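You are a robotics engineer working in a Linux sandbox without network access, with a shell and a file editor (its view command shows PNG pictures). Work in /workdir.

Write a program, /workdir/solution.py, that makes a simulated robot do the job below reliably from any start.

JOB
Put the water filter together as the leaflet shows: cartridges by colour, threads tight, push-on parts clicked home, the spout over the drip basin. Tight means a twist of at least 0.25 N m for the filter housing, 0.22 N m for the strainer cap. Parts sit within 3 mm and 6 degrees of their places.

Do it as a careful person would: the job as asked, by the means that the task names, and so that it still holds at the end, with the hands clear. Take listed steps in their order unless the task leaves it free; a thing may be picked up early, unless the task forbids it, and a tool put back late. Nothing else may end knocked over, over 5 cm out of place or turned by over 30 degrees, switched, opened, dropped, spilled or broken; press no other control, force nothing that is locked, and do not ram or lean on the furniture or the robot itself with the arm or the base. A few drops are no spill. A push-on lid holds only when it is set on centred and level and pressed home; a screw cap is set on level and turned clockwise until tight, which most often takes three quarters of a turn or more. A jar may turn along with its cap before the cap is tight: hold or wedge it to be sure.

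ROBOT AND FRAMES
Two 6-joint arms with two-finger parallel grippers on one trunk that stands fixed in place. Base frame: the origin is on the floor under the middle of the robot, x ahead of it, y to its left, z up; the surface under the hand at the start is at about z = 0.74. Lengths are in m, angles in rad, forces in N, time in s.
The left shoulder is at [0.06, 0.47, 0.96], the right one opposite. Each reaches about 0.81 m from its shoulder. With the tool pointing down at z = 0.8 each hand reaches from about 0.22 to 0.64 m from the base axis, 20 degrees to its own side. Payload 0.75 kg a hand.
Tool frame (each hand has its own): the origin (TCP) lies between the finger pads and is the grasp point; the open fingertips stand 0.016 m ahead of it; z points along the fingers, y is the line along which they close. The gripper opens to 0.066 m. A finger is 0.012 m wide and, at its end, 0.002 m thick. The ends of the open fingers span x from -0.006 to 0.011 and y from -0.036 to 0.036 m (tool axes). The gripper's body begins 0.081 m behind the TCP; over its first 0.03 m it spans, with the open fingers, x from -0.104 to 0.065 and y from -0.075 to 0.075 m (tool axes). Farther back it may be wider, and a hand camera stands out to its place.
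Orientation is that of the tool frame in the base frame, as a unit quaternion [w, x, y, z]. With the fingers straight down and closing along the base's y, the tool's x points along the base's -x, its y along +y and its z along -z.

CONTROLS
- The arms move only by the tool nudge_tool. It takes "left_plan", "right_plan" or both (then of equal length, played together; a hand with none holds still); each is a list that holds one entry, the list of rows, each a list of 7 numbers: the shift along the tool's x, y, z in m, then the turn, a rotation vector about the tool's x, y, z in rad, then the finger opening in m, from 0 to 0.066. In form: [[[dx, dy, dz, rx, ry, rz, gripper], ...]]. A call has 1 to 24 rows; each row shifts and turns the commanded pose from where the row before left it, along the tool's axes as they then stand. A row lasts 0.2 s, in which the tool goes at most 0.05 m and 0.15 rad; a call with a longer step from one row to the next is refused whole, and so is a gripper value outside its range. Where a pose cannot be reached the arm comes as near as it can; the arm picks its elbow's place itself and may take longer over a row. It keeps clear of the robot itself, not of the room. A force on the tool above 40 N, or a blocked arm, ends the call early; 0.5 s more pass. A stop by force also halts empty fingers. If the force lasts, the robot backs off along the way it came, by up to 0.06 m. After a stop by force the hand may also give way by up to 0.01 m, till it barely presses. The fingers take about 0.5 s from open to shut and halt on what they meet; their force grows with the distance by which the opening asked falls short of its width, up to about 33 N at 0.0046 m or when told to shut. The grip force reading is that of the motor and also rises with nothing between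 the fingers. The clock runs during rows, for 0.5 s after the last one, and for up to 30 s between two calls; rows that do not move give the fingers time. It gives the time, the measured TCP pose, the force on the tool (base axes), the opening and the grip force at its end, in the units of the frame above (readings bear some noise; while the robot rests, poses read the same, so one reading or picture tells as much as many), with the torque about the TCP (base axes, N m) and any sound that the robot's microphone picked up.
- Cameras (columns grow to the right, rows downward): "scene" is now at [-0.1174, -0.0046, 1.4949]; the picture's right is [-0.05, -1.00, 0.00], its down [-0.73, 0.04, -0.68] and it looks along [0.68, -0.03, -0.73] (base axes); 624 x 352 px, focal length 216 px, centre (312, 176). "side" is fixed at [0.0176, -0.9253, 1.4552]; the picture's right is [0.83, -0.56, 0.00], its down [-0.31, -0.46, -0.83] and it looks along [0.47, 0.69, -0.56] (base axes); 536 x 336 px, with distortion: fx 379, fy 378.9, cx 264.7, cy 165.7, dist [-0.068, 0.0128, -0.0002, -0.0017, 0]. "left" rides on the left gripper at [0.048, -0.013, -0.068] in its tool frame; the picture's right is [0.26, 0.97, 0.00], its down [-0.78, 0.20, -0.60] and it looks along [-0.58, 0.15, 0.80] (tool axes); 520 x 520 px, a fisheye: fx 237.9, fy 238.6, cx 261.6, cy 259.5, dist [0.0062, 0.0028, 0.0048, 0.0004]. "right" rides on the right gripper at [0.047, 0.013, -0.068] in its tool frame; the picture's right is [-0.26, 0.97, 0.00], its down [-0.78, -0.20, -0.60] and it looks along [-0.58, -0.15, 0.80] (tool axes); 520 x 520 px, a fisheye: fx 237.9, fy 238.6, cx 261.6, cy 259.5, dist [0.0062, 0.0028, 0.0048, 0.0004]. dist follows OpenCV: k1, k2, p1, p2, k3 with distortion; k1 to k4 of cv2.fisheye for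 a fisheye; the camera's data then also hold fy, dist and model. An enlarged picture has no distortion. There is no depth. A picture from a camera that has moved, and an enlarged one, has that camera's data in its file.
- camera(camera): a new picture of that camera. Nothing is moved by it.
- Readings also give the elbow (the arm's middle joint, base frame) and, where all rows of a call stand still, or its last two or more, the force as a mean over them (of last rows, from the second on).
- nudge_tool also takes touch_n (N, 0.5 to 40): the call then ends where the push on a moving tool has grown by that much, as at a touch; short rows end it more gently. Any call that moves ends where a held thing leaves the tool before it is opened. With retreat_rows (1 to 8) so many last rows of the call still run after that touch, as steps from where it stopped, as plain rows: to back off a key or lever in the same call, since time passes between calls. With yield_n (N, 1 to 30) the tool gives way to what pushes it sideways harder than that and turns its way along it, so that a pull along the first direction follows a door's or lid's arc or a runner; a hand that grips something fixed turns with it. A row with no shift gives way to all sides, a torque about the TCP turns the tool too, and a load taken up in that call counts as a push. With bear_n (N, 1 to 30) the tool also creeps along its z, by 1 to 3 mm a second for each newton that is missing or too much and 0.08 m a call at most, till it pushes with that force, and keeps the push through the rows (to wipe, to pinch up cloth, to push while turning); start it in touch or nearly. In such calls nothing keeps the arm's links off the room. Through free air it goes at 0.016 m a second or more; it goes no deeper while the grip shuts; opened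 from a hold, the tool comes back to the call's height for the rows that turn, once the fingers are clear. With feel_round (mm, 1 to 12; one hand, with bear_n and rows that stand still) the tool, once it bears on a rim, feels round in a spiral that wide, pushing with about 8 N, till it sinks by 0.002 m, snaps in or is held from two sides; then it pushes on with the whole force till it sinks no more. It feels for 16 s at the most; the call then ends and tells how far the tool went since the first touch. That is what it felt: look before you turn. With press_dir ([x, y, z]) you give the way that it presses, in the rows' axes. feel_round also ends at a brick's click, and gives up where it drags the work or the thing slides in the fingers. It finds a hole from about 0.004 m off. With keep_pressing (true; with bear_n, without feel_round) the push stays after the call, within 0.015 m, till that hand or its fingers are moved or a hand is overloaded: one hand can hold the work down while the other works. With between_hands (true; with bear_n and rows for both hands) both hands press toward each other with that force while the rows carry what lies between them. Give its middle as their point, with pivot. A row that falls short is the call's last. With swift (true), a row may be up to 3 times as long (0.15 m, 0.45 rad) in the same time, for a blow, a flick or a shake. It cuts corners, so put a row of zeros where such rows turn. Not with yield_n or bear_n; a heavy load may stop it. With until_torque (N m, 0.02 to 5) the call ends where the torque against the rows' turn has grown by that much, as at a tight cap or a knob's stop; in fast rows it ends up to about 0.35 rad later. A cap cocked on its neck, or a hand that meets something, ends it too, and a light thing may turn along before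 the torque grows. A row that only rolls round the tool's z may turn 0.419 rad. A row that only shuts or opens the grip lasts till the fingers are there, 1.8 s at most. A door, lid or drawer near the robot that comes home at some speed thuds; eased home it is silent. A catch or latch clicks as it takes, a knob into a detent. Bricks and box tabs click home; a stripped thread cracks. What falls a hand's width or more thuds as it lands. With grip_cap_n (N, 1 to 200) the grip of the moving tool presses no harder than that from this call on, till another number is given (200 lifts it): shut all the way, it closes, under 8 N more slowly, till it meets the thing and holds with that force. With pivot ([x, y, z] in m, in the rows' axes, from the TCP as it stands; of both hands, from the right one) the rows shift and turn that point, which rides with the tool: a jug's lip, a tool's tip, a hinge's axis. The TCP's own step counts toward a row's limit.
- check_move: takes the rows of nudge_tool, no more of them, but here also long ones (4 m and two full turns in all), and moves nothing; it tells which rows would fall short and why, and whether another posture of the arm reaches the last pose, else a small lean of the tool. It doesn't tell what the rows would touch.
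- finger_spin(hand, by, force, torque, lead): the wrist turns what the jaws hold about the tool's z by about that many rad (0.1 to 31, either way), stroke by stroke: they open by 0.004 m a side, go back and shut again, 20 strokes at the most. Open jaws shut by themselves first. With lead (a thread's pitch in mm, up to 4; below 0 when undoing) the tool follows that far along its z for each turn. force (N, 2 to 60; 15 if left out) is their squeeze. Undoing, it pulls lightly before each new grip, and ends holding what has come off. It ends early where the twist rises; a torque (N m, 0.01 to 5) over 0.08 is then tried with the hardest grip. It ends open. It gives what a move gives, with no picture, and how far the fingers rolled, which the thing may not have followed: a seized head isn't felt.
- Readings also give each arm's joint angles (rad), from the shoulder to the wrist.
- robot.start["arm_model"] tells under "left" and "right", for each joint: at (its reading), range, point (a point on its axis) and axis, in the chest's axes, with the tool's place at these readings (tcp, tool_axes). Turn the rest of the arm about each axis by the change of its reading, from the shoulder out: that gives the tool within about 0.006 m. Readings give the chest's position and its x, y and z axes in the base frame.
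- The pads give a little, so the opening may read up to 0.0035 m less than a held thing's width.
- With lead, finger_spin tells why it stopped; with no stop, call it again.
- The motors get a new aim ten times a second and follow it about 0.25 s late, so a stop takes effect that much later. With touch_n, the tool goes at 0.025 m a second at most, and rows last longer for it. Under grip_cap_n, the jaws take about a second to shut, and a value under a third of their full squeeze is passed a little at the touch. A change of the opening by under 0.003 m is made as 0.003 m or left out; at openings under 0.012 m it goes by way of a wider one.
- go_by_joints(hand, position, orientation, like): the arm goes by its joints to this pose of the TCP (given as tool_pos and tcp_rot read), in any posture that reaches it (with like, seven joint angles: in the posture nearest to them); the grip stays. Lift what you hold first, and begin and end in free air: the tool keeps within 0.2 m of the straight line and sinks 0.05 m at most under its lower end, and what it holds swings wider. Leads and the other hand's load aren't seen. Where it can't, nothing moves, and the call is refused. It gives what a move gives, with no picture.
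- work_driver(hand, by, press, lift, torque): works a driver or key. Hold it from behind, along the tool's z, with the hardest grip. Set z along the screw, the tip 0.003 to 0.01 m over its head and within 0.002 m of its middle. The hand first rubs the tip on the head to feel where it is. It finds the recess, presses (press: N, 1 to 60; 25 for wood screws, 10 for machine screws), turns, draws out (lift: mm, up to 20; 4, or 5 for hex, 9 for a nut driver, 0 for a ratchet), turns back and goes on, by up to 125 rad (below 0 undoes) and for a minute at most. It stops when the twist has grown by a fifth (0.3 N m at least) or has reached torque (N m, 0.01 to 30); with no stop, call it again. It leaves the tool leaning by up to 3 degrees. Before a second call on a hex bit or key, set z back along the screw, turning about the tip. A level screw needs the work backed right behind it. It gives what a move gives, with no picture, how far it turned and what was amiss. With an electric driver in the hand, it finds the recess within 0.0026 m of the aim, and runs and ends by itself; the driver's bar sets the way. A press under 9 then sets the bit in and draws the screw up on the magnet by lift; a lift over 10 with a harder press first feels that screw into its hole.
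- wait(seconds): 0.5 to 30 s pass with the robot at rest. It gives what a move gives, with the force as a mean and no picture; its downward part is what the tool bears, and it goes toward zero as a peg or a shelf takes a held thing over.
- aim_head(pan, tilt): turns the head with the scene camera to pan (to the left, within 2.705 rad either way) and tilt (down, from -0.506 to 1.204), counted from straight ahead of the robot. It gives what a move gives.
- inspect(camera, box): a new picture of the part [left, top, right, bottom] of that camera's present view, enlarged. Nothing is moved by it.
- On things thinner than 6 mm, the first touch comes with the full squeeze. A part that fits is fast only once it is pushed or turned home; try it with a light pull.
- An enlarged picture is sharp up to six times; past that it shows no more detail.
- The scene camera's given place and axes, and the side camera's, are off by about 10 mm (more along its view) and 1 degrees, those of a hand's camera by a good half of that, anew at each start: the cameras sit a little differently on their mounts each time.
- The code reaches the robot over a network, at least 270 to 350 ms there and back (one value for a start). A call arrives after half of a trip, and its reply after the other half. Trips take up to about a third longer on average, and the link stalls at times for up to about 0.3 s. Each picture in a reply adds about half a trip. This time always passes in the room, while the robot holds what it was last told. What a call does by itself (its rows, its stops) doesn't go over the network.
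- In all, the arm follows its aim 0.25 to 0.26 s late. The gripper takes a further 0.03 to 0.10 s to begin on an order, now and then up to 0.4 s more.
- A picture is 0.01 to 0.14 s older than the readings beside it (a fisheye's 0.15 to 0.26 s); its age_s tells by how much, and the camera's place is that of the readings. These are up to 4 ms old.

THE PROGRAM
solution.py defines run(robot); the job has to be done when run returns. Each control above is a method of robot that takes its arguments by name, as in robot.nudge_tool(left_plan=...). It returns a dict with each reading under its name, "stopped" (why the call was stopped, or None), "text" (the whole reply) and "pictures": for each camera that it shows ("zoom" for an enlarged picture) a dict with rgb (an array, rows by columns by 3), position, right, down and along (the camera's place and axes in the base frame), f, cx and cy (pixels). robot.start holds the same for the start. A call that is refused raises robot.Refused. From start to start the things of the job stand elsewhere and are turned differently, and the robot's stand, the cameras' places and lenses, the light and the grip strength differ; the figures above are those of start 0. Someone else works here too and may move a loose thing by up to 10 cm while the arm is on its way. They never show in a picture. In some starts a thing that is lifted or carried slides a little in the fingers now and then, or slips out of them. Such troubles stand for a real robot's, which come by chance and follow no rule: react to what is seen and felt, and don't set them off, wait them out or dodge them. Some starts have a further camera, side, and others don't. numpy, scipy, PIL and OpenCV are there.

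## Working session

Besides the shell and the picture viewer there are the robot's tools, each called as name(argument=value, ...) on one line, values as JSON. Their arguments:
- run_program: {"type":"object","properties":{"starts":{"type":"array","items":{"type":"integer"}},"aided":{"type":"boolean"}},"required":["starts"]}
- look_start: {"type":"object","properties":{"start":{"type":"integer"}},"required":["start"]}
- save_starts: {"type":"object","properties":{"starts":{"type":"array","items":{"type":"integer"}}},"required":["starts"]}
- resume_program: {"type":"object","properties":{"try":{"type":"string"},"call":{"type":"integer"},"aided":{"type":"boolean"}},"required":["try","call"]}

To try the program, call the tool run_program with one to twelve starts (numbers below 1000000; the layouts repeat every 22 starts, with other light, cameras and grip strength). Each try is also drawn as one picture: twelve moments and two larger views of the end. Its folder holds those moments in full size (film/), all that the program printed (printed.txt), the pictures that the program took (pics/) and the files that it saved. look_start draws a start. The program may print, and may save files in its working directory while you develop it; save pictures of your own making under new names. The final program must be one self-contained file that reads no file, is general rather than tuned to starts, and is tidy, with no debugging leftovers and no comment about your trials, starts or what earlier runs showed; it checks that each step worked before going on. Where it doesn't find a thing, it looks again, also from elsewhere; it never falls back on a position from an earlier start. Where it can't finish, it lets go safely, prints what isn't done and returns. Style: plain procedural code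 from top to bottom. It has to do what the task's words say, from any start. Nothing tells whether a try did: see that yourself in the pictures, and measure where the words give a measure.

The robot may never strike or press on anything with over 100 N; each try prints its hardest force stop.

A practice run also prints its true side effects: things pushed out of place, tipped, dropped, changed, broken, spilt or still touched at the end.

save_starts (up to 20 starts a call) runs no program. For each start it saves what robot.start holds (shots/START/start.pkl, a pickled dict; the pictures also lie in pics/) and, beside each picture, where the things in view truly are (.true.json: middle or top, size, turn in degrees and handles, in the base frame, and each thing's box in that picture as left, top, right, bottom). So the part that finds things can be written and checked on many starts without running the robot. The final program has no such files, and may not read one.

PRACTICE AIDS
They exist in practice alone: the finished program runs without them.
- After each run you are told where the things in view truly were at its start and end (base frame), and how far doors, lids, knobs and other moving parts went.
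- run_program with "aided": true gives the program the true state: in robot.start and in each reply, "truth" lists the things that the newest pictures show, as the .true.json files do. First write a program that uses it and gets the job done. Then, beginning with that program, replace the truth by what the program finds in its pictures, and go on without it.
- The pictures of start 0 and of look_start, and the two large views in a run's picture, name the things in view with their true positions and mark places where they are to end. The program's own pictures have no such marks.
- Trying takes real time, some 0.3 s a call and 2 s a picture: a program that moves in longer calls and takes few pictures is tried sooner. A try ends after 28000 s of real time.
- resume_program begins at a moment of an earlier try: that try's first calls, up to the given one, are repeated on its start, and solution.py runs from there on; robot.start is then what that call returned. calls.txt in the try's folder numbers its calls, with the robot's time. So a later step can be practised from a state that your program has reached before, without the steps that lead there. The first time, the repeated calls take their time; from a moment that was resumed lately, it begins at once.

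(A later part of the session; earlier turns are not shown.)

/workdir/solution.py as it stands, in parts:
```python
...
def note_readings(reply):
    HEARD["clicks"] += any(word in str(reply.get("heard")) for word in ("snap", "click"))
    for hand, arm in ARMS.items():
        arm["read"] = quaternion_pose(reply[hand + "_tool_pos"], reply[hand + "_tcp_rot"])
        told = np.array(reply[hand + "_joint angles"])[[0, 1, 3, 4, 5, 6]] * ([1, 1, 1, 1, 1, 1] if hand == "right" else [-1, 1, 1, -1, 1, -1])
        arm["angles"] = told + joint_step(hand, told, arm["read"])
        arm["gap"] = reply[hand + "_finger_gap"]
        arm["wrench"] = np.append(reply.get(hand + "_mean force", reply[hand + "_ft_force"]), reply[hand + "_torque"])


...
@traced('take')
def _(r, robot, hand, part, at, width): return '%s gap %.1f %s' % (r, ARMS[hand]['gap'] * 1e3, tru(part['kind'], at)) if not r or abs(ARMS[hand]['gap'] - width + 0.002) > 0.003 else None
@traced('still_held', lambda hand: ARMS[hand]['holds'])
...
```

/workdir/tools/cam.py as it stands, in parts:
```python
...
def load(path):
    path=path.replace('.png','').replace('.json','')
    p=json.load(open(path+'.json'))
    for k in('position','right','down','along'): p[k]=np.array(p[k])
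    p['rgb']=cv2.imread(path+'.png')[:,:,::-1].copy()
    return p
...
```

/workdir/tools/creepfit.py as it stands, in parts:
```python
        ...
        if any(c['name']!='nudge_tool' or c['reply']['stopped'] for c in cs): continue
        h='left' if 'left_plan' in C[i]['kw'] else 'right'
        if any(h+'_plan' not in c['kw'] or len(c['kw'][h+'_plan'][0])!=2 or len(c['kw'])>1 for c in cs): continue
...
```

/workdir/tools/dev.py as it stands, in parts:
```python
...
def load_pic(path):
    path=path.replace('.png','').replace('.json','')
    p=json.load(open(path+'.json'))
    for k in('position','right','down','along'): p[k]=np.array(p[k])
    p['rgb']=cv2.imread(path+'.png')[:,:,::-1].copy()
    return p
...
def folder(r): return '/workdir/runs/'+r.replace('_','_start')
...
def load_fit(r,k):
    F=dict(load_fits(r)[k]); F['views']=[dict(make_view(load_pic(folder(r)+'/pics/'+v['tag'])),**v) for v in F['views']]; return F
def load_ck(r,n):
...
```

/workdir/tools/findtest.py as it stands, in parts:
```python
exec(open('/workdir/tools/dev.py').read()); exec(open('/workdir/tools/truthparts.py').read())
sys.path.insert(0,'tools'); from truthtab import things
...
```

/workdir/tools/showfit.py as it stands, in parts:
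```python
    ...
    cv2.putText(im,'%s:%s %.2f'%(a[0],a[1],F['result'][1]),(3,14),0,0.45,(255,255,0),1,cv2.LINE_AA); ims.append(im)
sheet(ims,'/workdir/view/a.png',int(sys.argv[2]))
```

run_program(starts=[69,70,72,73], aided=true)

```text
start 69: the program ran to its end; ended at 380 s after 156 calls; force stops 0; side effects: none; picture: runs/021_start69/film.png
truly, at the start (base frame, m): seal ring middle [0.411, -0.27, 0.759], turned -76.0 degrees; sediment cartridge middle [0.55, 0.274, 0.784], turned 157.0 degrees; seal ring middle [0.43, -0.346, 0.759], turned -76.0 degrees; carbon cartridge middle [0.625, 0.35, 0.784], turned -113.0 degrees; seal ring middle [0.448, -0.422, 0.759], turned -76.0 degrees; membrane cartridge middle [0.439, 0.263, 0.784], turned -28.0 degrees; gauze strainer middle [0.516, 0.335, 0.756], turned -102.0 degrees; drip basin middle [0.593, -0.346, 0.75], turned -97.0 degrees; drip grid middle [0.592, -0.249, 0.75], turned -71.0 degrees; filter housing middle [0.334, 0.231, 0.769], turned -104.0 degrees; filter housing middle [0.489, 0.454, 0.769], turned -82.0 degrees; filter housing middle [0.396, 0.402, 0.769], turned -107.0 degrees; strainer cap middle [0.389, -0.059, 0.754], turned 96.0 degrees; inlet elbow middle [0.685, 0.413, 0.75], turned -56.0 degrees; tap knob middle [0.734, -0.447, 0.751], turned 155.0 degrees; swan-neck spout middle [0.689, -0.336, 0.835], turned 9.0 degrees
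truly, at the end (base frame, m): seal ring middle [0.411, -0.27, 0.759], turned -76.0 degrees; sediment cartridge middle [0.55, 0.274, 0.784], turned 157.0 degrees; seal ring middle [0.43, -0.346, 0.759], turned -76.0 degrees; carbon cartridge middle [0.625, 0.35, 0.784], turned -113.0 degrees; seal ring middle [0.565, 0.116, 0.787], turned 62.0 degrees; membrane cartridge middle [0.439, 0.263, 0.784], turned -28.0 degrees; gauze strainer middle [0.516, 0.335, 0.756], turned -102.0 degrees; drip basin middle [0.593, -0.346, 0.75], turned -97.0 degrees; drip grid middle [0.592, -0.249, 0.75], turned -71.0 degrees; filter housing middle [0.334, 0.231, 0.769], turned -104.0 degrees; filter housing middle [0.489, 0.454, 0.769], turned -82.0 degrees; filter housing middle [0.396, 0.402, 0.769], turned -107.0 degrees; strainer cap middle [0.389, -0.059, 0.754], turned 96.0 degrees; inlet elbow middle [0.685, 0.413, 0.75], turned -56.0 degrees; tap knob middle [0.734, -0.447, 0.751], turned 155.0 degrees; swan-neck spout middle [0.689, -0.336, 0.835], turned 9.0 degrees
Not done: ring, ring, ring, sediment, carbon, membrane, housing, housing, housing, gauze, cap, knob, elbow, basin, grid, spout

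start 70: the program ran to its end; ended at 519 s after 152 calls; force stops 0; side effects: none; picture: runs/021_start70/film.png
truly, at the start (base frame, m): seal ring middle [0.439, -0.321, 0.759], turned -82.0 degrees; sediment cartridge middle [0.57, 0.278, 0.784], turned -72.0 degrees; seal ring middle [0.45, -0.398, 0.759], turned -82.0 degrees; carbon cartridge middle [0.52, 0.416, 0.784], turned -36.0 degrees; seal ring middle [0.46, -0.475, 0.759], turned -82.0 degrees; membrane cartridge middle [0.505, 0.322, 0.784], turned 68.0 degrees; gauze strainer middle [0.476, 0.48, 0.756], turned 62.0 degrees; drip basin middle [0.56, -0.3, 0.75], turned -73.0 degrees; drip grid middle [0.621, -0.47, 0.75], turned 43.0 degrees; filter housing middle [0.366, 0.008, 0.769], turned 18.0 degrees; filter housing middle [0.723, 0.356, 0.769], turned -72.0 degrees; filter housing middle [0.293, 0.096, 0.769], turned 157.0 degrees; strainer cap middle [0.323, 0.301, 0.754], turned 135.0 degrees; inlet elbow middle [0.583, 0.212, 0.75], turned 50.0 degrees; tap knob middle [0.308, -0.177, 0.751], turned -136.0 degrees; swan-neck spout middle [0.759, -0.325, 0.835], turned -24.0 degrees
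truly, at the end (base frame, m): seal ring middle [0.463, -0.34, 0.777], turned 147.0 degrees; sediment cartridge middle [0.57, 0.278, 0.784], turned -72.0 degrees; seal ring middle [0.418, -0.382, 0.759], turned -107.0 degrees; carbon cartridge middle [0.52, 0.416, 0.784], turned -36.0 degrees; seal ring middle [0.403, -0.453, 0.757], turned -105.0 degrees; membrane cartridge middle [0.505, 0.322, 0.784], turned 68.0 degrees; gauze strainer middle [0.476, 0.48, 0.756], turned 62.0 degrees; drip basin middle [0.56, -0.3, 0.75], turned -73.0 degrees; drip grid middle [0.621, -0.47, 0.75], turned 43.0 degrees; filter housing middle [0.366, 0.008, 0.769], turned 18.0 degrees; filter housing middle [0.723, 0.356, 0.769], turned -72.0 degrees; filter housing middle [0.293, 0.096, 0.769], turned 157.0 degrees; strainer cap middle [0.323, 0.301, 0.754], turned 135.0 degrees; inlet elbow middle [0.583, 0.212, 0.75], turned 50.0 degrees; tap knob middle [0.308, -0.177, 0.751], turned -136.0 degrees; swan-neck spout middle [0.759, -0.325, 0.835], turned -24.0 degrees
Not done: ring, ring, ring, sediment, carbon, membrane, housing, housing, housing, gauze, cap, knob, elbow, basin, grid, spout

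start 72: the program ran to its end; ended at 373 s after 148 calls; force stops 0; side effects: none; picture: runs/021_start72/film.png
truly, at the start (base frame, m): seal ring middle [0.473, -0.275, 0.759], turned -91.0 degrees; sediment cartridge middle [0.549, 0.289, 0.784], turned 108.0 degrees; seal ring middle [0.471, -0.353, 0.759], turned -91.0 degrees; carbon cartridge middle [0.532, 0.364, 0.784], turned -103.0 degrees; seal ring middle [0.47, -0.431, 0.759], turned -91.0 degrees; membrane cartridge middle [0.629, 0.214, 0.784], turned 50.0 degrees; gauze strainer middle [0.606, 0.365, 0.756], turned 164.0 degrees; drip basin middle [0.57, -0.332, 0.75], turned 144.0 degrees; drip grid middle [0.294, -0.163, 0.75], turned -165.0 degrees; filter housing middle [0.42, 0.311, 0.769], turned -92.0 degrees; filter housing middle [0.785, 0.453, 0.769], turned 114.0 degrees; filter housing middle [0.528, 0.509, 0.769], turned -114.0 degrees; strainer cap middle [0.39, 0.05, 0.754], turned 36.0 degrees; inlet elbow middle [0.646, 0.308, 0.75], turned -107.0 degrees; tap knob middle [0.305, -0.301, 0.751], turned 117.0 degrees; swan-neck spout middle [0.677, -0.288, 0.835], turned -2.0 degrees
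truly, at the end (base frame, m): seal ring middle [0.567, 0.117, 0.787], turned -32.0 degrees; sediment cartridge middle [0.549, 0.289, 0.784], turned 108.0 degrees; seal ring middle [0.471, -0.353, 0.759], turned -91.0 degrees; carbon cartridge middle [0.532, 0.364, 0.784], turned -103.0 degrees; seal ring middle [0.47, -0.431, 0.759], turned -91.0 degrees; membrane cartridge middle [0.629, 0.214, 0.784], turned 50.0 degrees; gauze strainer middle [0.606, 0.365, 0.756], turned 164.0 degrees; drip basin middle [0.57, -0.332, 0.75], turned 144.0 degrees; drip grid middle [0.294, -0.163, 0.75], turned -165.0 degrees; filter housing middle [0.42, 0.311, 0.769], turned -92.0 degrees; filter housing middle [0.785, 0.453, 0.769], turned 114.0 degrees; filter housing middle [0.528, 0.509, 0.769], turned -114.0 degrees; strainer cap middle [0.39, 0.05, 0.754], turned 36.0 degrees; inlet elbow middle [0.646, 0.308, 0.75], turned -107.0 degrees; tap knob middle [0.305, -0.301, 0.751], turned 117.0 degrees; swan-neck spout middle [0.677, -0.288, 0.835], turned -2.0 degrees
Not done: ring, ring, ring, sediment, carbon, membrane, housing, housing, housing, gauze, cap, knob, elbow, basin, grid, spout

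start 73: the program ran to its end; ended at 624 s after 284 calls; force stops 0; side effects: none; picture: runs/021_start73/film.png
truly, at the start (base frame, m): seal ring middle [0.386, -0.294, 0.759], turned -89.0 degrees; sediment cartridge middle [0.469, 0.223, 0.784], turned -74.0 degrees; seal ring middle [0.387, -0.372, 0.759], turned -89.0 degrees; carbon cartridge middle [0.699, 0.254, 0.784], turned -79.0 degrees; seal ring middle [0.388, -0.45, 0.759], turned -89.0 degrees; membrane cartridge middle [0.546, 0.261, 0.784], turned 44.0 degrees; gauze strainer middle [0.328, -0.025, 0.756], turned 50.0 degrees; drip basin middle [0.576, -0.295, 0.75], turned -107.0 degrees; drip grid middle [0.662, -0.544, 0.75], turned 174.0 degrees; filter housing middle [0.389, 0.465, 0.769], turned -169.0 degrees; filter housing middle [0.772, 0.29, 0.769], turned 95.0 degrees; filter housing middle [0.362, 0.27, 0.769], turned 90.0 degrees; strainer cap middle [0.445, 0.373, 0.754], turned -103.0 degrees; inlet elbow middle [0.663, 0.379, 0.75], turned 157.0 degrees; tap knob middle [0.519, -0.386, 0.751], turned 87.0 degrees; swan-neck spout middle [0.68, -0.324, 0.835], turned -12.0 degrees
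truly, at the end (base frame, m): seal ring middle [0.263, 0.039, 0.742], turned -72.0 degrees; sediment cartridge middle [0.469, 0.223, 0.784], turned -74.0 degrees; seal ring middle [0.388, -0.372, 0.759], turned -88.0 degrees; carbon cartridge middle [0.699, 0.254, 0.784], turned -79.0 degrees; seal ring middle [0.391, -0.45, 0.759], turned -88.0 degrees; membrane cartridge middle [0.546, 0.261, 0.784], turned 44.0 degrees; gauze strainer middle [0.328, -0.025, 0.756], turned 50.0 degrees; drip basin middle [0.576, -0.295, 0.75], turned -107.0 degrees; drip grid middle [0.662, -0.544, 0.75], turned 174.0 degrees; filter housing middle [0.389, 0.465, 0.769], turned -169.0 degrees; filter housing middle [0.772, 0.29, 0.769], turned 95.0 degrees; filter housing middle [0.362, 0.27, 0.769], turned 90.0 degrees; strainer cap middle [0.445, 0.373, 0.754], turned -103.0 degrees; inlet elbow middle [0.663, 0.379, 0.75], turned 157.0 degrees; tap knob middle [0.519, -0.386, 0.751], turned 87.0 degrees; swan-neck spout middle [0.68, -0.324, 0.835], turned -12.0 degrees
Not done: ring, ring, ring, sediment, carbon, membrane, housing, housing, housing, gauze, cap, knob, elbow, basin, grid, spout
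```

```bash
cd /workdir; for s in 69 70 73; do echo "== $s"; cut -c1-170 runs/021_start$s/log.txt | head -42; done
```

```text
== 69
[7 12s] find_base True (554 33 774) -0.3
[13 12s] survey 26s 
[30 75s] learn_arm left True n8 rms (0.2 0.1 0.3 0.2 0.2 0.2) off (0.1 -0.1 0.4 -1.7 0.6 -0.4) stand (0.5 8.9 2.0)
[49 118s] learn_arm right True n8 rms (0.3 0.5 0.5 0.3 0.3 0.2) off (0.2 0.2 -0.2 0.5 0.3 0.2) stand (-3.5 -1.9 0.7)
[51 129s] get_ready True =====
[51 129s] plan_grip ring (404 -268 759) right w58 0/-129 via (270 -90 742) c8.8
[51 129s] plan_grip ring (440 -420 759) right w58 0/-112 via (270 -90 742) c8.8
[51 129s] plan_grip ring (422 -344 759) right w58 0/-118 via (270 -90 742) c8.8
[51 129s] plan_grip ring (440 -420 759) right w58 0/-112 via (270 -90 742) c8.8
[61 157s] take True gap 27.7 true 449 -422 799 t0 y-77
[67 171s] put_down (269 -92 742)
[67 171s] plan_grip ring (269 -92 742) left w58 14/-20 via None c2.2
[80 201s] take True gap 27.4 true 271 -94 782 t0 y10
[85 210s] see_grip UNSEEN(0.0 0.0 0.0)(0.0 0.0 0.0)
[90 216s] see_grip UNSEEN(0.0 0.0 0.0)(0.0 0.0 0.0)
[105 235s] lower 15/-3 c3 14.5 of 15 from (5.0 2.5 36.2) rim (-0.5 -0.7) end (-0.8 -0.6) true 559 115 790 t1 y60
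   [107] nudge_tool stopped=stopped in row 9 (left hand): the held thing left the tool; the commanded pose is now the   
[108 241s] slide HELD BACK (-0.1 -0.7 5.5)
[110 241s] see_grip UNSEEN(0.0 0.0 0.0)(0.0 0.0 0.0)
[111 246s] still_held LOST
[111 246s] line_up NONE
[120 254s] survey 7s ringNone
[154 372s] find_again ring None
[154 372s] mount_part ring False =====
end [156] 380s cpu 100
== 70
[7 12s] find_base True (561 30 774) -0.4
[13 12s] survey 52s spoutNone
[30 79s] learn_arm left True n8 rms (0.3 0.3 0.2 0.1 0.2 0.2) off (-1.1 0.3 -0.1 3.6 0.0 -1.9) stand (0.2 -1.1 0.1)
[49 121s] learn_arm right True n8 rms (0.1 0.4 0.2 0.3 0.2 0.2) off (-0.1 0.2 -0.1 0.3 1.7 2.1) stand (4.1 -1.6 3.0)
[51 132s] get_ready True =====
[51 132s] plan_grip ring (458 -476 759) right w58 0/164 via (270 -60 742) c8.9
[51 132s] plan_grip ring (448 -399 758) right w58 0/-161 via (270 -60 742) c8.9
[51 132s] plan_grip ring (438 -322 758) right w58 0/-137 via (270 -60 742) c8.8
[51 132s] plan_grip ring (438 -322 758) right w58 0/-137 via (270 -60 742) c8.8
[58 157s] still_held LOST
[58 157s] take False gap 3.8 true 453 -333 779 t89 y149
[66 162s] survey 33s ring(428 -391 742) ringNone spoutNone
[72 212s] find_again ring (401 -454 743)
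[72 212s] plan_grip ring (401 -454 743) right w58 0/-159 via (270 -60 742) c10.2
[74 219s] locate False (401 -454 743) -> None
[74 219s] take False gap 65.6 true 403 -453 757 t15 y-105
[82 225s] survey 32s ringNone spoutNone
[86 267s] find_again ring (401 -453 744)
[86 267s] plan_grip ring (401 -453 744) right w58 0/-161 via (270 -60 742) c10.1
[88 274s] locate False (401 -453 744) -> None
[88 274s] take False gap 65.6 true 403 -453 757 t15 y-105
[96 280s] survey 34s ringNone spoutNone
[100 321s] find_again ring (417 -378 742)
[100 321s] plan_grip ring (417 -378 742) right w58 0/125 via (270 -60 742) c10.6
[102 329s] locate False (417 -378 742) -> None
[102 329s] take False gap 65.6 true 418 -382 759 t0 y-107
[110 335s] survey 38s ringNone spoutNone
[114 377s] find_again ring (416 -378 742)
[114 377s] plan_grip ring (416 -378 742) right w58 0/128 via (270 -60 742) c10.6
[116 385s] locate False (416 -378 742) -> None
[116 385s] take False gap 65.6 true 418 -382 759 t0 y-107
[124 391s] survey 40s ringNone spoutNone
[150 511s] find_again ring None
[150 511s] mount_part ring False =====
end [152] 519s cpu 335
== 73
[7 12s] find_base True (563 22 774) -1.1
[13 12s] survey 30s 
[30 81s] learn_arm left True n8 rms (0.3 0.2 0.3 0.1 0.3 0.2) off (-1.5 0.3 0.4 3.8 -0.5 -0.5) stand (5.6 -5.4 1.8)
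[49 125s] learn_arm right True n8 rms (0.1 0.7 0.1 0.2 0.4 0.2) off (-1.3 0.2 0.2 -0.7 -1.3 2.0) stand (-13.5 3.4 1.3)
[51 136s] get_ready True =====
[51 136s] plan_grip ring (383 -300 759) right w58 7/11 via (270 60 742) c9.1
[51 136s] plan_grip ring (382 -456 759) right w58 7/-41 via (270 60 742) c9.2
[51 136s] plan_grip ring (383 -378 759) right w58 7/-55 via (270 60 742) c9.2
[51 136s] plan_grip ring (383 -300 759) right w58 7/11 via (270 60 742) c9.1
[59 162s] take True gap 28.0 true 387 -295 799 t0 y-84
[65 178s] put_down (271 62 742)
[65 178s] plan_grip ring (271 62 742) left w58 14/-37 via None c2.3
   [79] nudge_tool stopped=stopped in row 4 (left hand): the held thing left the tool; the commanded pose is now the   
[80 210s] slide HELD BACK (-1.2 -0.6 -15.0)
[80 210s] still_held LOST
[80 210s] take False gap 0.0 true 266 60 742 t0 y-67
[88 217s] survey 3s ring(255 56 767)
[88 217s] find_again ring (255 56 767)
[88 217s] plan_grip ring (255 56 767) left w58 15/-66 via None c1.4
[92 231s] locate False (255 56 767) -> (268 54 744)
[92 231s] take False gap 65.6 true 266 60 742 t0 y-67
[92 231s] plan_grip ring (268 54 744) left w58 15/-26 via None c1.9
   [102] nudge_tool stopped=stopped in row 4 (left hand): the held thing left the tool; the commanded pose is now the   
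[103 251s] slide HELD BACK (-1.1 -0.6 -21.9)
[103 251s] take True gap 16.4 true 261 59 742 t0 y-65
[105 258s] still_held LOST
[114 267s] survey 4s ring(264 56 742)
[114 267s] find_again ring (264 56 742)
[114 267s] plan_grip ring (264 56 742) left w58 14/-36 via None c2.3
[125 298s] take True gap 34.0 true 262 59 742 t0 y-65
[127 305s] still_held LOST
[136 313s] survey 4s ring(265 56 742)
[136 313s] find_again ring (265 56 742)
[136 313s] plan_grip ring (265 56 742) left w58 14/-36 via None c2.3
   [147] nudge_tool stopped=stopped in row 4 (left hand): the held thing left the tool; the commanded pose is now the   
[148 344s] slide HELD BACK (-0.0 -2.8 -18.5)
[148 344s] take True gap 11.2 true 262 53 742 t0 y-65
[150 351s] still_held LOST
[159 359s] survey 4s ring(265 50 742)
[159 359s] find_again ring (265 50 742)
[159 359s] plan_grip ring (265 50 742) left w58 14/-36 via None c2.3
[170 392s] take True gap 25.6 true 261 51 742 t0 y-67
```

```bash
cd /workdir; grep -n "" runs/021_start69/fitlog.txt | cut -d: -f2- | awk '$4>=80 && $4<=112' | cut -c1-130 | head -30; cat > tools/pics.py <<'EOF'
import sys,glob,cv2,numpy as np
# pics.py size cols run_start:call ...
S=int(sys.argv[1]); ims=[]
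for a in sys.argv[3:]:
    r,ns=a.split(':')
    for n in ns.split(','):
        f=glob.glob('/workdir/runs/%s/pics/%03d_*.png'%(r.replace('_','_start'),int(n)))[0]; im=cv2.imread(f)
        if im.shape[0]==im.shape[1]: im=im[::-1,::-1]
        im=cv2.convertScaleAbs(cv2.resize(im,None,fx=S/max(im.shape),fy=S/max(im.shape),interpolation=cv2.INTER_AREA),alpha=1.3); cv2.putText(im,'%s:%s'%(r,n),(3,14),0,0.45,(0,255,255),1,cv2.LINE_AA); ims.append(im)
c=int(sys.argv[2]); W=np.zeros((S*((len(ims)+c-1)//c),S*c,3),np.uint8)
for k,i in enumerate(ims): W[k//c*S:k//c*S+i.shape[0],k%c*S:k%c*S+i.shape[1]]=i
cv2.imwrite('/workdir/view/a.png',W)
EOF
ls runs/021_start69/pics | grep png | tr '\n' ' ' | cut -c300-900;  ls runs/021_start70/pics | grep png | tr '\n' ' ' | cut -c380-600
```

```text
fit 6 call 85 g/see_grip: 1 solids share 0.14 n 227 move [ 1.1 -1.   0.1] [0.2 0.2 0. ]
fit 7 call 85 g/see_grip: 1 solids share 0.15 n 227 move [ 3.  -1.8 -0.2] [ 2.3  1.9 -0.5]
fit 8 call 85 g/see_base: 17 solids share 0.73 n 1085 move [-0.9 -0.3  0.8] [ 0.1 -0.3  0.1]
fit 9 call 90 g/see_grip: 1 solids share 0.13 n 229 move [ 0.9 -1.   0.1] [ 0.2  0.2 -0. ]
fit 10 call 90 g/see_grip: 1 solids share 0.16 n 224 move [ 3.4 -2.6 -1.4] [ 1.9  0.7 -0.5]
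fit 11 call 90 g/see_base: 17 solids share 0.73 n 1060 move [-0.1  0.1  0.9] [ 0.1 -0.3  0. ]
fit 12 call 110 g/see_grip: 1 solids share 0.10 n 236 move [ 0.  -0.4  0.2] [-0.2 -0.2  0. ]
fit 13 call 110 g/see_grip: 1 solids share 0.13 n 243 move [-0.4  2.2 -2.1] [3.7 6.1 0. ]
fit 14 call 110 g/see_base: 17 solids share 0.49 n 1072 move [-0.4  0.2 -1.3] [ 0.2 -0.2 -0. ]
fit 15 call 110 spot/verify: 17 solids share 0.70 n 612 move [-0.2  0.2 -1.7] [ 0.  -0.5  0. ]
fit 16 call 110 spot/verify: 17 solids share 0.70 n 612 move [-10.2   0.2  -1.7] [ 0.  -0.5 -6. ]
fit 17 call 110 spot/verify: 17 solids share 0.70 n 612 move [-5.2  0.2 -1.7] [ 0.  -0.5 -3. ]
fit 18 call 110 spot/verify: 17 solids share 0.70 n 612 move [-0.2  0.2 -1.6] [ 0.  -0.5  3. ]
fit 19 call 110 spot/verify: 17 solids share 0.44 n 524 move [-4.8 -2.5 -1.4] [-0.1 -0.6 -1.2]
fit 20 call 110 spot/verify: 17 solids share 0.70 n 614 move [19.8  0.2 -1.7] [-0.  -0.5 12. ]
fit 21 call 110 g/see_base: 17 solids share 0.49 n 1074 move [-0.1 -0.2  2.6] [ 0.3 -0.5 -0.3]
fit 22 call 110 spot/verify: 17 solids share 0.70 n 612 move [-0.2  0.2 -1.7] [ 0.  -0.5  0. ]
fit 23 call 110 spot/verify: 17 solids share 0.70 n 612 move [ 4.8  0.2 -1.6] [ 0.  -0.5  3. ]
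fit 24 call 110 spot/verify: 17 solids share 0.70 n 612 move [-5.2  0.2 -1.7] [ 0.  -0.5 -3. ]
fit 25 call 110 spot/verify: 17 solids share 0.70 n 612 move [14.8  0.2 -1.7] [-0.  -0.5  9. ]
fit 26 call 110 spot/verify: 17 solids share 0.70 n 613 move [-15.2   0.2  -1.7] [ 0.1 -0.5 -9. ]
fit 27 call 110 spot/verify: 17 solids share 0.46 n 551 move [-7.3  1.1 -1.2] [-0.1 -0.7 -6.4]
fit 28 call 110 spot/verify: 17 solids share 0.35 n 706 move [ 6.4 -2.8 -1.6] [-0.2 -0.7  2.6]
fit 29 call 110 spot/verify: 17 solids share 0.54 n 266 move [-2.6 -5.1 -1. ] [-0.2 -0.1  4.7]
fit 30 call 110 g/see_base: 17 solids share 0.49 n 1074 move [-0.1 -0.3  2.6] [ 0.4 -0.5 -0.3]
t.png 051_right.png 054_right.png 056_right.png 059_right.png 061_right.png 067_right.png 068_zoom.png 089_left.png 091_zoom.png 104_left.png 105_zoom.png 109_left.png 110_zoom.png 131_left.png 132_zoom.png 138_zoom.png 139_zoom.png 140_zoom.png 141_zoom.png 142_zoom.png 143_zoom.png 146_left.png 148_left.png 151_left.png 155_right.png 158_right.png 162_left.png 167_right.png 172_left.png 174_left.png 179_right.png 181_right.png 183_right.png 
right.png 067_zoom.png 075_zoom.png 076_zoom.png 077_zoom.png 079_zoom.png 080_zoom.png 081_zoom.png 084_right.png 086_right.png 089_right.png 091_right.png 095_zoom.png 096_zoom.png 097_zoom.png 098_zoom.png 099_zoom.png
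```

```bash
cd /workdir; sed -n '1,12p;50,56p' runs/021_start69/calls.txt | cut -c1-150; wc -l runs/021_start69/calls.txt; ls runs/021_start69/pics | grep png | head -14 | tr '\n' ' '
```

```text
1 4.0 s nudge_tool
2 5.1 s go_by_joints
3 9.5 s nudge_tool
4 10.6 s go_by_joints
5 12.0 s aim_head
6 12.3 s camera
7 13.6 s inspect
8 14.3 s inspect
9 14.8 s inspect
10 15.2 s inspect
11 15.8 s inspect
12 16.2 s inspect
50 128.2 s nudge_tool
51 129.2 s go_by_joints
52 142.4 s nudge_tool
53 142.8 s camera
54 143.5 s inspect
55 145.1 s nudge_tool
56 147.1 s nudge_tool
156 runs/021_start69/calls.txt
000_left.png 000_right.png 000_scene.png 000_side.png 008_scene.png 009_zoom.png 010_zoom.png 011_zoom.png 012_zoom.png 013_zoom.png 014_zoom.png 015_zoom.png 019_left.png 021_left.png 
```

```bash
cd /workdir; cat > tools/picmap.py <<'EOF'
import glob,functools,os
@functools.cache
def _picmap(r):
    d='/workdir/runs/'+r.replace('_','_start')
    calls=[int(l.split()[0]) for l in open(d+'/calls.txt') if l.split()[-1] in('camera','inspect')]
    files=sorted([f for f in glob.glob(d+'/pics/*.png') if not os.path.basename(f).startswith('000_')],key=lambda f:int(os.path.basename(f).split('_')[0]))
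    return dict(zip(calls[::-1],files[::-1]))
def pic_of(r,n): return _picmap(r)[int(n)]
EOF
python3 - <<'EOF'
s=open('/workdir/tools/pics.py').read()
s=s.replace("f=glob.glob('/workdir/runs/%s/pics/%03d_*.png'%(r.replace('_','_start'),int(n)))[0]","f=pic_of(r,n)").replace("# pics.py","sys.path.insert(0,'/workdir/tools'); from picmap import pic_of\n# pics.py")
open('/workdir/tools/pics.py','w').write(s)
s=open('/workdir/tools/dev.py').read()
s=s.replace("load_pic(folder(r)+'/pics/'+v['tag'])","load_pic(pic_of(r,v['tag'].split('_')[0]))")+"sys.path.insert(0,'/workdir/tools'); from picmap import pic_of\n"
open('/workdir/tools/dev.py','w').write(s)
EOF
grep -h "camera\|inspect" runs/021_start70/calls.txt | sed -n '24,30p' | tr '\n' ' '; grep -h "camera\|inspect" runs/021_start73/calls.txt | sed -n '24,34p' | tr '\n' ' '; head -8 runs/021_start70/fitlog.txt | cut -c1-120;  python3 tools/pics.py 390 4 021_69:84,85,109,110 021_70:53,54 021_73:53,54
```

```text
49 122.1 s camera 53 145.2 s camera 54 145.9 s inspect 61 163.2 s inspect 62 163.6 s inspect 63 164.1 s inspect 64 164.5 s inspect 49 125.9 s camera 53 150.3 s camera 54 151.2 s inspect 71 195.2 s camera 72 195.9 s inspect 83 218.2 s inspect 84 218.8 s inspect 85 219.3 s inspect 86 219.9 s inspect 87 220.4 s inspect 88 221.0 s inspect fit 0 call 53 find_part/verify: 7 solids share 0.63 n 428 move [ 1.7 -1.2  0.2] [-0.5 -0.4 -0.3]
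fit 1 call 53 find_part/verify: 1 solids share 0.90 n 165 move [-0.4  0.6  1.3] [ 0.  0. -0.]
fit 2 call 53 find_part/verify: 1 solids share 0.90 n 165 move [-0.2  0.5  1.1] [ 0.  0. -0.]
fit 3 call 54 locate/fit_part: 1 solids share 0.88 n 330 move [0.  0.1 0.5] [0.4 0.1 0. ]
fit 4 call 68 find_part/verify: 1 solids share 0.00 n 0 move [0. 0. 0.] [0. 0. 0.]
fit 5 call 68 find_part/verify: 1 solids share 0.07 n 3 move [1.  0.3 0.1] [-0.  0. -0.]
fit 6 call 68 find_part/verify: 1 solids share 0.07 n 62 move [ 0.4 -0.9  0.1] [ 0. -0.  0.]
fit 7 call 68 spot/verify: 1 solids share 0.75 n 44 move [-0.8 -1.   0.1] [-0. -0. -0.]
```

View /workdir/view/a.png

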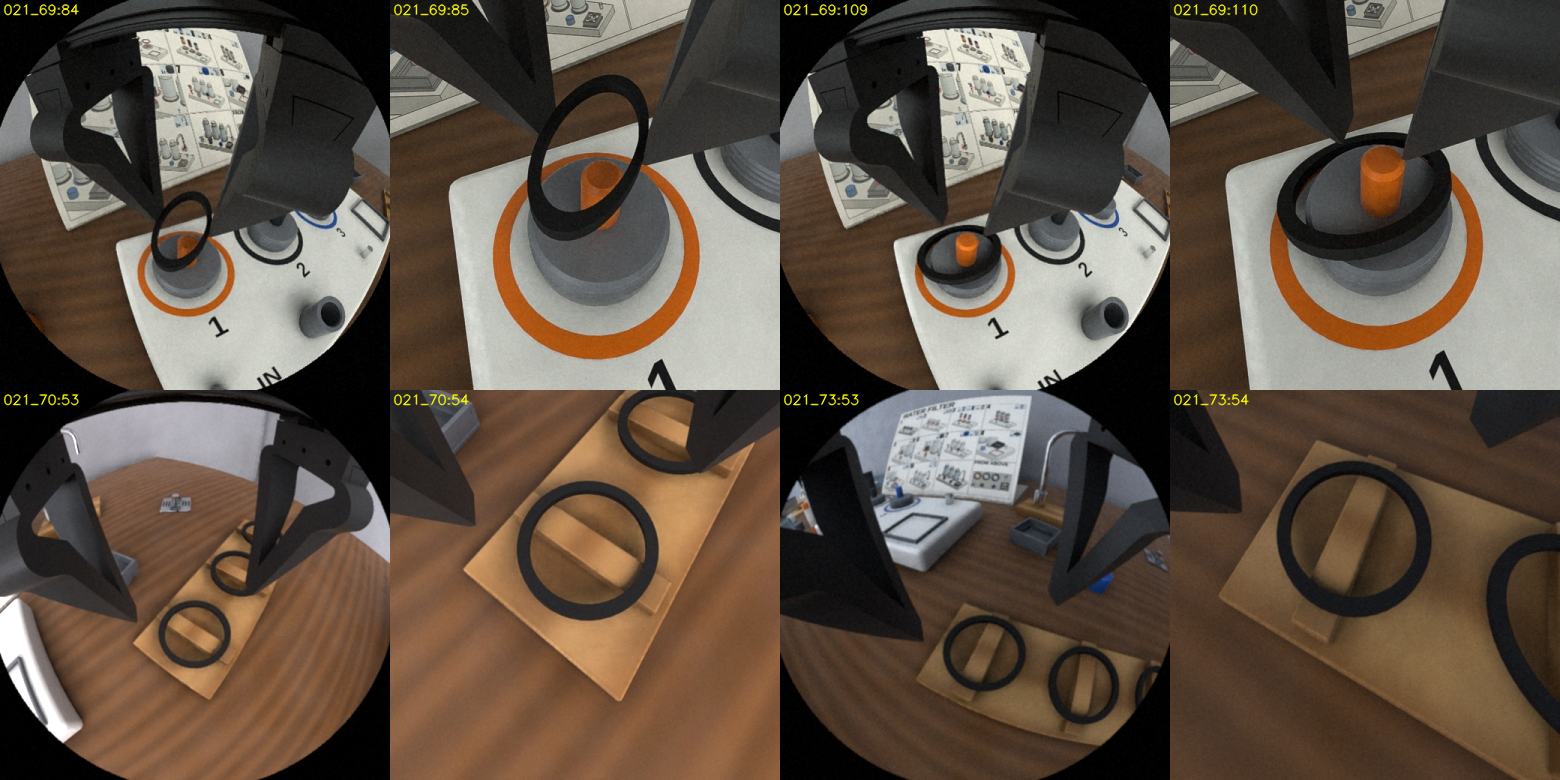

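```bash
cd /workdir; cat > tools/seq.py <<'EOF'
import pickle,sys,numpy as np
# seq.py run_start from to
C=pickle.load(open('/workdir/runs/%s/calls.pkl'%sys.argv[1].replace('_','_start'),'rb'))
for c in C:
    if int(sys.argv[2])<=c['n']<=int(sys.argv[3]) and c['name']=='nudge_tool':
        h='left' if 'left_plan' in c['kw'] else 'right'; r=c['reply']; rows=c['kw'][h+'_plan'][0]
        print(c['n'],h[0],'r%d'%len(rows),'o%.0f'%(rows[-1][6]*1e3),*['%s=%s'%(k[:8],v) for k,v in c['kw'].items() if 'plan' not in k],'%.0f %.0f %.1f'%tuple(np.array(r[h+'_tool_pos'])*1e3),'gap %.1f'%(r[h+'_finger_gap']*1e3),'g%.1f'%r[h+'_grasp_force'],'F %.0f %.0f %.0f'%tuple(r[h+'_ft_force']),(r['stopped'] or '')[20:60])
EOF
python3 tools/seq.py 021_69 76 108 | awk 'NR<10 || NR%3==0'; grep -n "RING_SQ" runs/016_start0/solution.py | cut -c1-150; grep -A9 "plan_grip ring" runs/016_start3/log.txt | head -12 | cut -c1-170
```

```text
76 l r2 o66 271 -100 757.9 gap 66.0 g0.1 F -4 12 4 
77 l r2 o66 271 -100 757.9 gap 66.0 g0.2 F -3 8 7 
78 l r2 o66 271 -100 757.9 gap 66.0 g0.2 F -4 12 6 
79 l r2 o0 grip_cap=8 268 -101 757.8 gap 29.7 g4.6 F 1 -3 7 
80 l r7 o0 268 -102 797.7 gap 27.4 g7.2 F 2 -6 -4 
81 l r20 o0 564 112 838.4 gap 27.4 g7.0 F 0 -1 3 
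82 l r2 o0 grip_cap=2 563 114 833.7 gap 29.0 g4.1 F -1 0 1 
83 l r8 o0 565 110 834.9 gap 28.7 g4.1 F 14 -8 -3 
86 l r3 o0 559 109 832.4 gap 28.7 g4.0 F 14 -8 -2 
91 l r2 o0 564 110 825.0 gap 54.5 g7.5 F 10 -7 -2 
94 l r2 o0 560 109 817.8 gap 56.8 g4.3 F 13 -9 -3 
97 l r2 o0 560 109 816.4 gap 56.8 g3.9 F 11 -6 -2 
100 l r2 o0 560 108 813.9 gap 56.8 g3.8 F 8 -6 -2 
103 l r2 o0 559 109 808.4 gap 56.8 g3.9 F 8 -5 -0 
106 l r4 o0 559 110 815.0 gap 56.8 g2.5 F 9 -6 -3 
1228:SQUEEZE, RING_SQUEEZE = dict(ring=8, gauze=12), 2
1399:            set_opening(robot, hand, 0, grip_cap_n=RING_SQUEEZE)
[278 403s] plan_grip ring (415.4 -264.7 759.0) right w58 0/-30 via (270.0 -30.0)
[285 422s] take True gap 27.5 true 410 -271 799 t0 y-72
[292] lower 2.6 of 0 5:1.0 3:1.6 3:1.6 3:1.3 3:1.3 Fz 16 true 267 -36 745 t0 y-66
[295 439s] plan_grip ring (269.4 -32.5 742.0) left w58 14/-22 via None
[308 469s] take True gap 27.9 true 271 -38 780 t0 y-65
   see_grip UNSEEN(0.0 0.0 0.0)
   see_grip UNSEEN(0.0 0.0 0.0)
[315 478s] line_up 14/-3 seen (-0.6 0.2 0.5)
[321 485s] line_up 13/-3 seen (-0.6 0.1 0.5)
[336] lower 0.0 of 15 25:0.9 24:0.9 24:2.3 17:4.0 17:0.8 17:1.0 15:0.7 13:1.5 9:0.6 3:1.3 0:0.9 -0:1.2 0:1.1 0:1.0 0:1.1 Fz 6 true 560 114 776 t0 y-9
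[341 510s] seated True (0.8 -0.7 0.1) turn 20.0 true 560 114 776 t0 y-9
[341 510s] mount_part ring True =====
```

```bash
cd /workdir; python3 tools/seq.py 016_3 309 328 | cut -c1-70;  python3 tools/seq.py 021_69 87 93| cut -c1-70; grep -v "plan_grip" runs/021_start72/log.txt | sed -n '6,16p' | cut -c1-150; grep -n "ring" runs/014_start*/log.txt | head -0
```

```text
309 l r22 o0 561 111 838.9 gap 27.9 g6.6 F 2 -1 3 
310 l r2 o0 grip_cap=2 559 113 834.7 gap 29.2 g3.5 F -2 2 3 
313 l r2 o0 558 111 835.5 gap 29.4 g3.7 F -2 2 -3 
316 l r4 o0 558 107 816.8 gap 56.7 g4.5 F -5 2 2 
319 l r3 o0 559 108 819.5 gap 57.1 g3.3 F -11 8 1 
322 l r2 o0 560 109 817.0 gap 57.1 g3.9 F -12 8 1 
323 l r2 o0 560 109 816.0 gap 57.1 g4.2 F -9 7 2 
324 l r2 o0 561 108 816.3 gap 57.1 g4.2 F -2 0 2 
325 l r3 o0 557 112 809.0 gap 57.1 g4.2 F 13 -10 -2 
326 l r3 o0 559 110 809.8 gap 57.1 g3.9 F 4 -3 -4 
327 l r2 o0 559 108 809.7 gap 57.1 g4.3 F 4 -4 -2 
328 l r2 o0 559 109 807.3 gap 57.1 g3.8 F 11 -8 -3 
87 l r2 o0 560 109 836.1 gap 28.7 g4.1 F 1 0 -4 
88 l r7 o0 566 109 828.5 gap 28.7 g4.0 F 11 -8 -2 
91 l r2 o0 564 110 825.0 gap 54.5 g7.5 F 10 -7 -2 
92 l r2 o0 562 109 821.9 gap 56.8 g3.9 F 14 -8 -3 
93 l r2 o0 562 108 822.2 gap 56.8 g3.9 F 9 -6 -2 
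[61 165s] take True gap 28.4 true 473 -276 798 t0 y-91
[67 179s] put_down (301 -29 742)
[78 206s] take True gap 28.8 true 303 -24 781 t0 y-68
[83 215s] see_grip UNSEEN(0.0 0.0 0.0)(0.0 0.0 0.0)
[88 221s] see_grip UNSEEN(0.0 0.0 0.0)(0.0 0.0 0.0)
[101 240s] lower 15/-5 c3 17.6 of 15 from (4.9 2.4 37.0) rim (-0.6 -0.7) end (0.6 -0.8) true 561 112 793 t2 y-30
   [103] nudge_tool stopped=stopped in row 8 (left hand): the held thing left the tool; the commanded pose is now the   
[104 245s] slide HELD BACK (1.8 3.3 8.1)
[106 245s] see_grip UNSEEN(0.0 0.0 0.0)(0.0 0.0 0.0)
[107 248s] still_held LOST
[107 248s] line_up NONE
```

```bash
cd /workdir; python3 - <<'EOF'
import pickle,glob
for f in sorted(glob.glob('runs/01[2-6]_start*/calls.pkl')):
    C=pickle.load(open(f,'rb')); cap={'left':200,'right':200}; prev={}
    for c in C:
        if c['name']!='nudge_tool': continue
        h='left' if 'left_plan' in c['kw'] else 'right'; cap[h]=c['kw'].get('grip_cap_n',cap[h]); r=c['reply']; g=r[h+'_finger_gap']; o=c['kw'][h+'_plan'][0][-1][6]
        if h in prev and o<0.05 and prev[h][2]<0.05 and abs(g-prev[h][0])>0.006 and cap[h]<10: print(f[5:15],c['n'],'cap',cap[h],'gap %.0f->%.0f'%(prev[h][0]*1e3,g*1e3),'z %.0f->%.0f'%(prev[h][1]*1e3,r[h+'_tool_pos'][2]*1e3),'g',r[h+'_grasp_force'],(r['stopped'] or '')[30:60])
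        prev[h]=(g,r[h+'_tool_pos'][2],o)
EOF
```

```text
012_start0 73 cap 2 gap 33->56 z 826->820 g 4.7 
012_start0 111 cap 2 gap 32->57 z 824->814 g 4.5 
012_start0 129 cap 2 gap 40->32 z 770->810 g 1.2 
013_start0 135 cap 2 gap 60->37 z 758->799 g 0.1 
013_start0 136 cap 2 gap 37->0 z 799->834 g 14.3 
013_start2 55 cap 2 gap 46->30 z 772->812 g 2.9 
014_start0 56 cap 2 gap 42->0 z 812->814 g 5.4 
014_start2 53 cap 2 gap 42->0 z 812->815 g 6.5 
014_start3 81 cap 2 gap 42->0 z 809->811 g 6.6 
016_start0 79 cap 2 gap 28->56 z 837->815 g 5.1 
016_start0 130 cap 2 gap 29->57 z 836->817 g 5.1 
016_start2 67 cap 2 gap 29->56 z 836->819 g 6.5 
016_start3 316 cap 2 gap 29->57 z 836->817 g 4.5 
016_start8 59 cap 2 gap 29->57 z 829->808 g 3.5 
```

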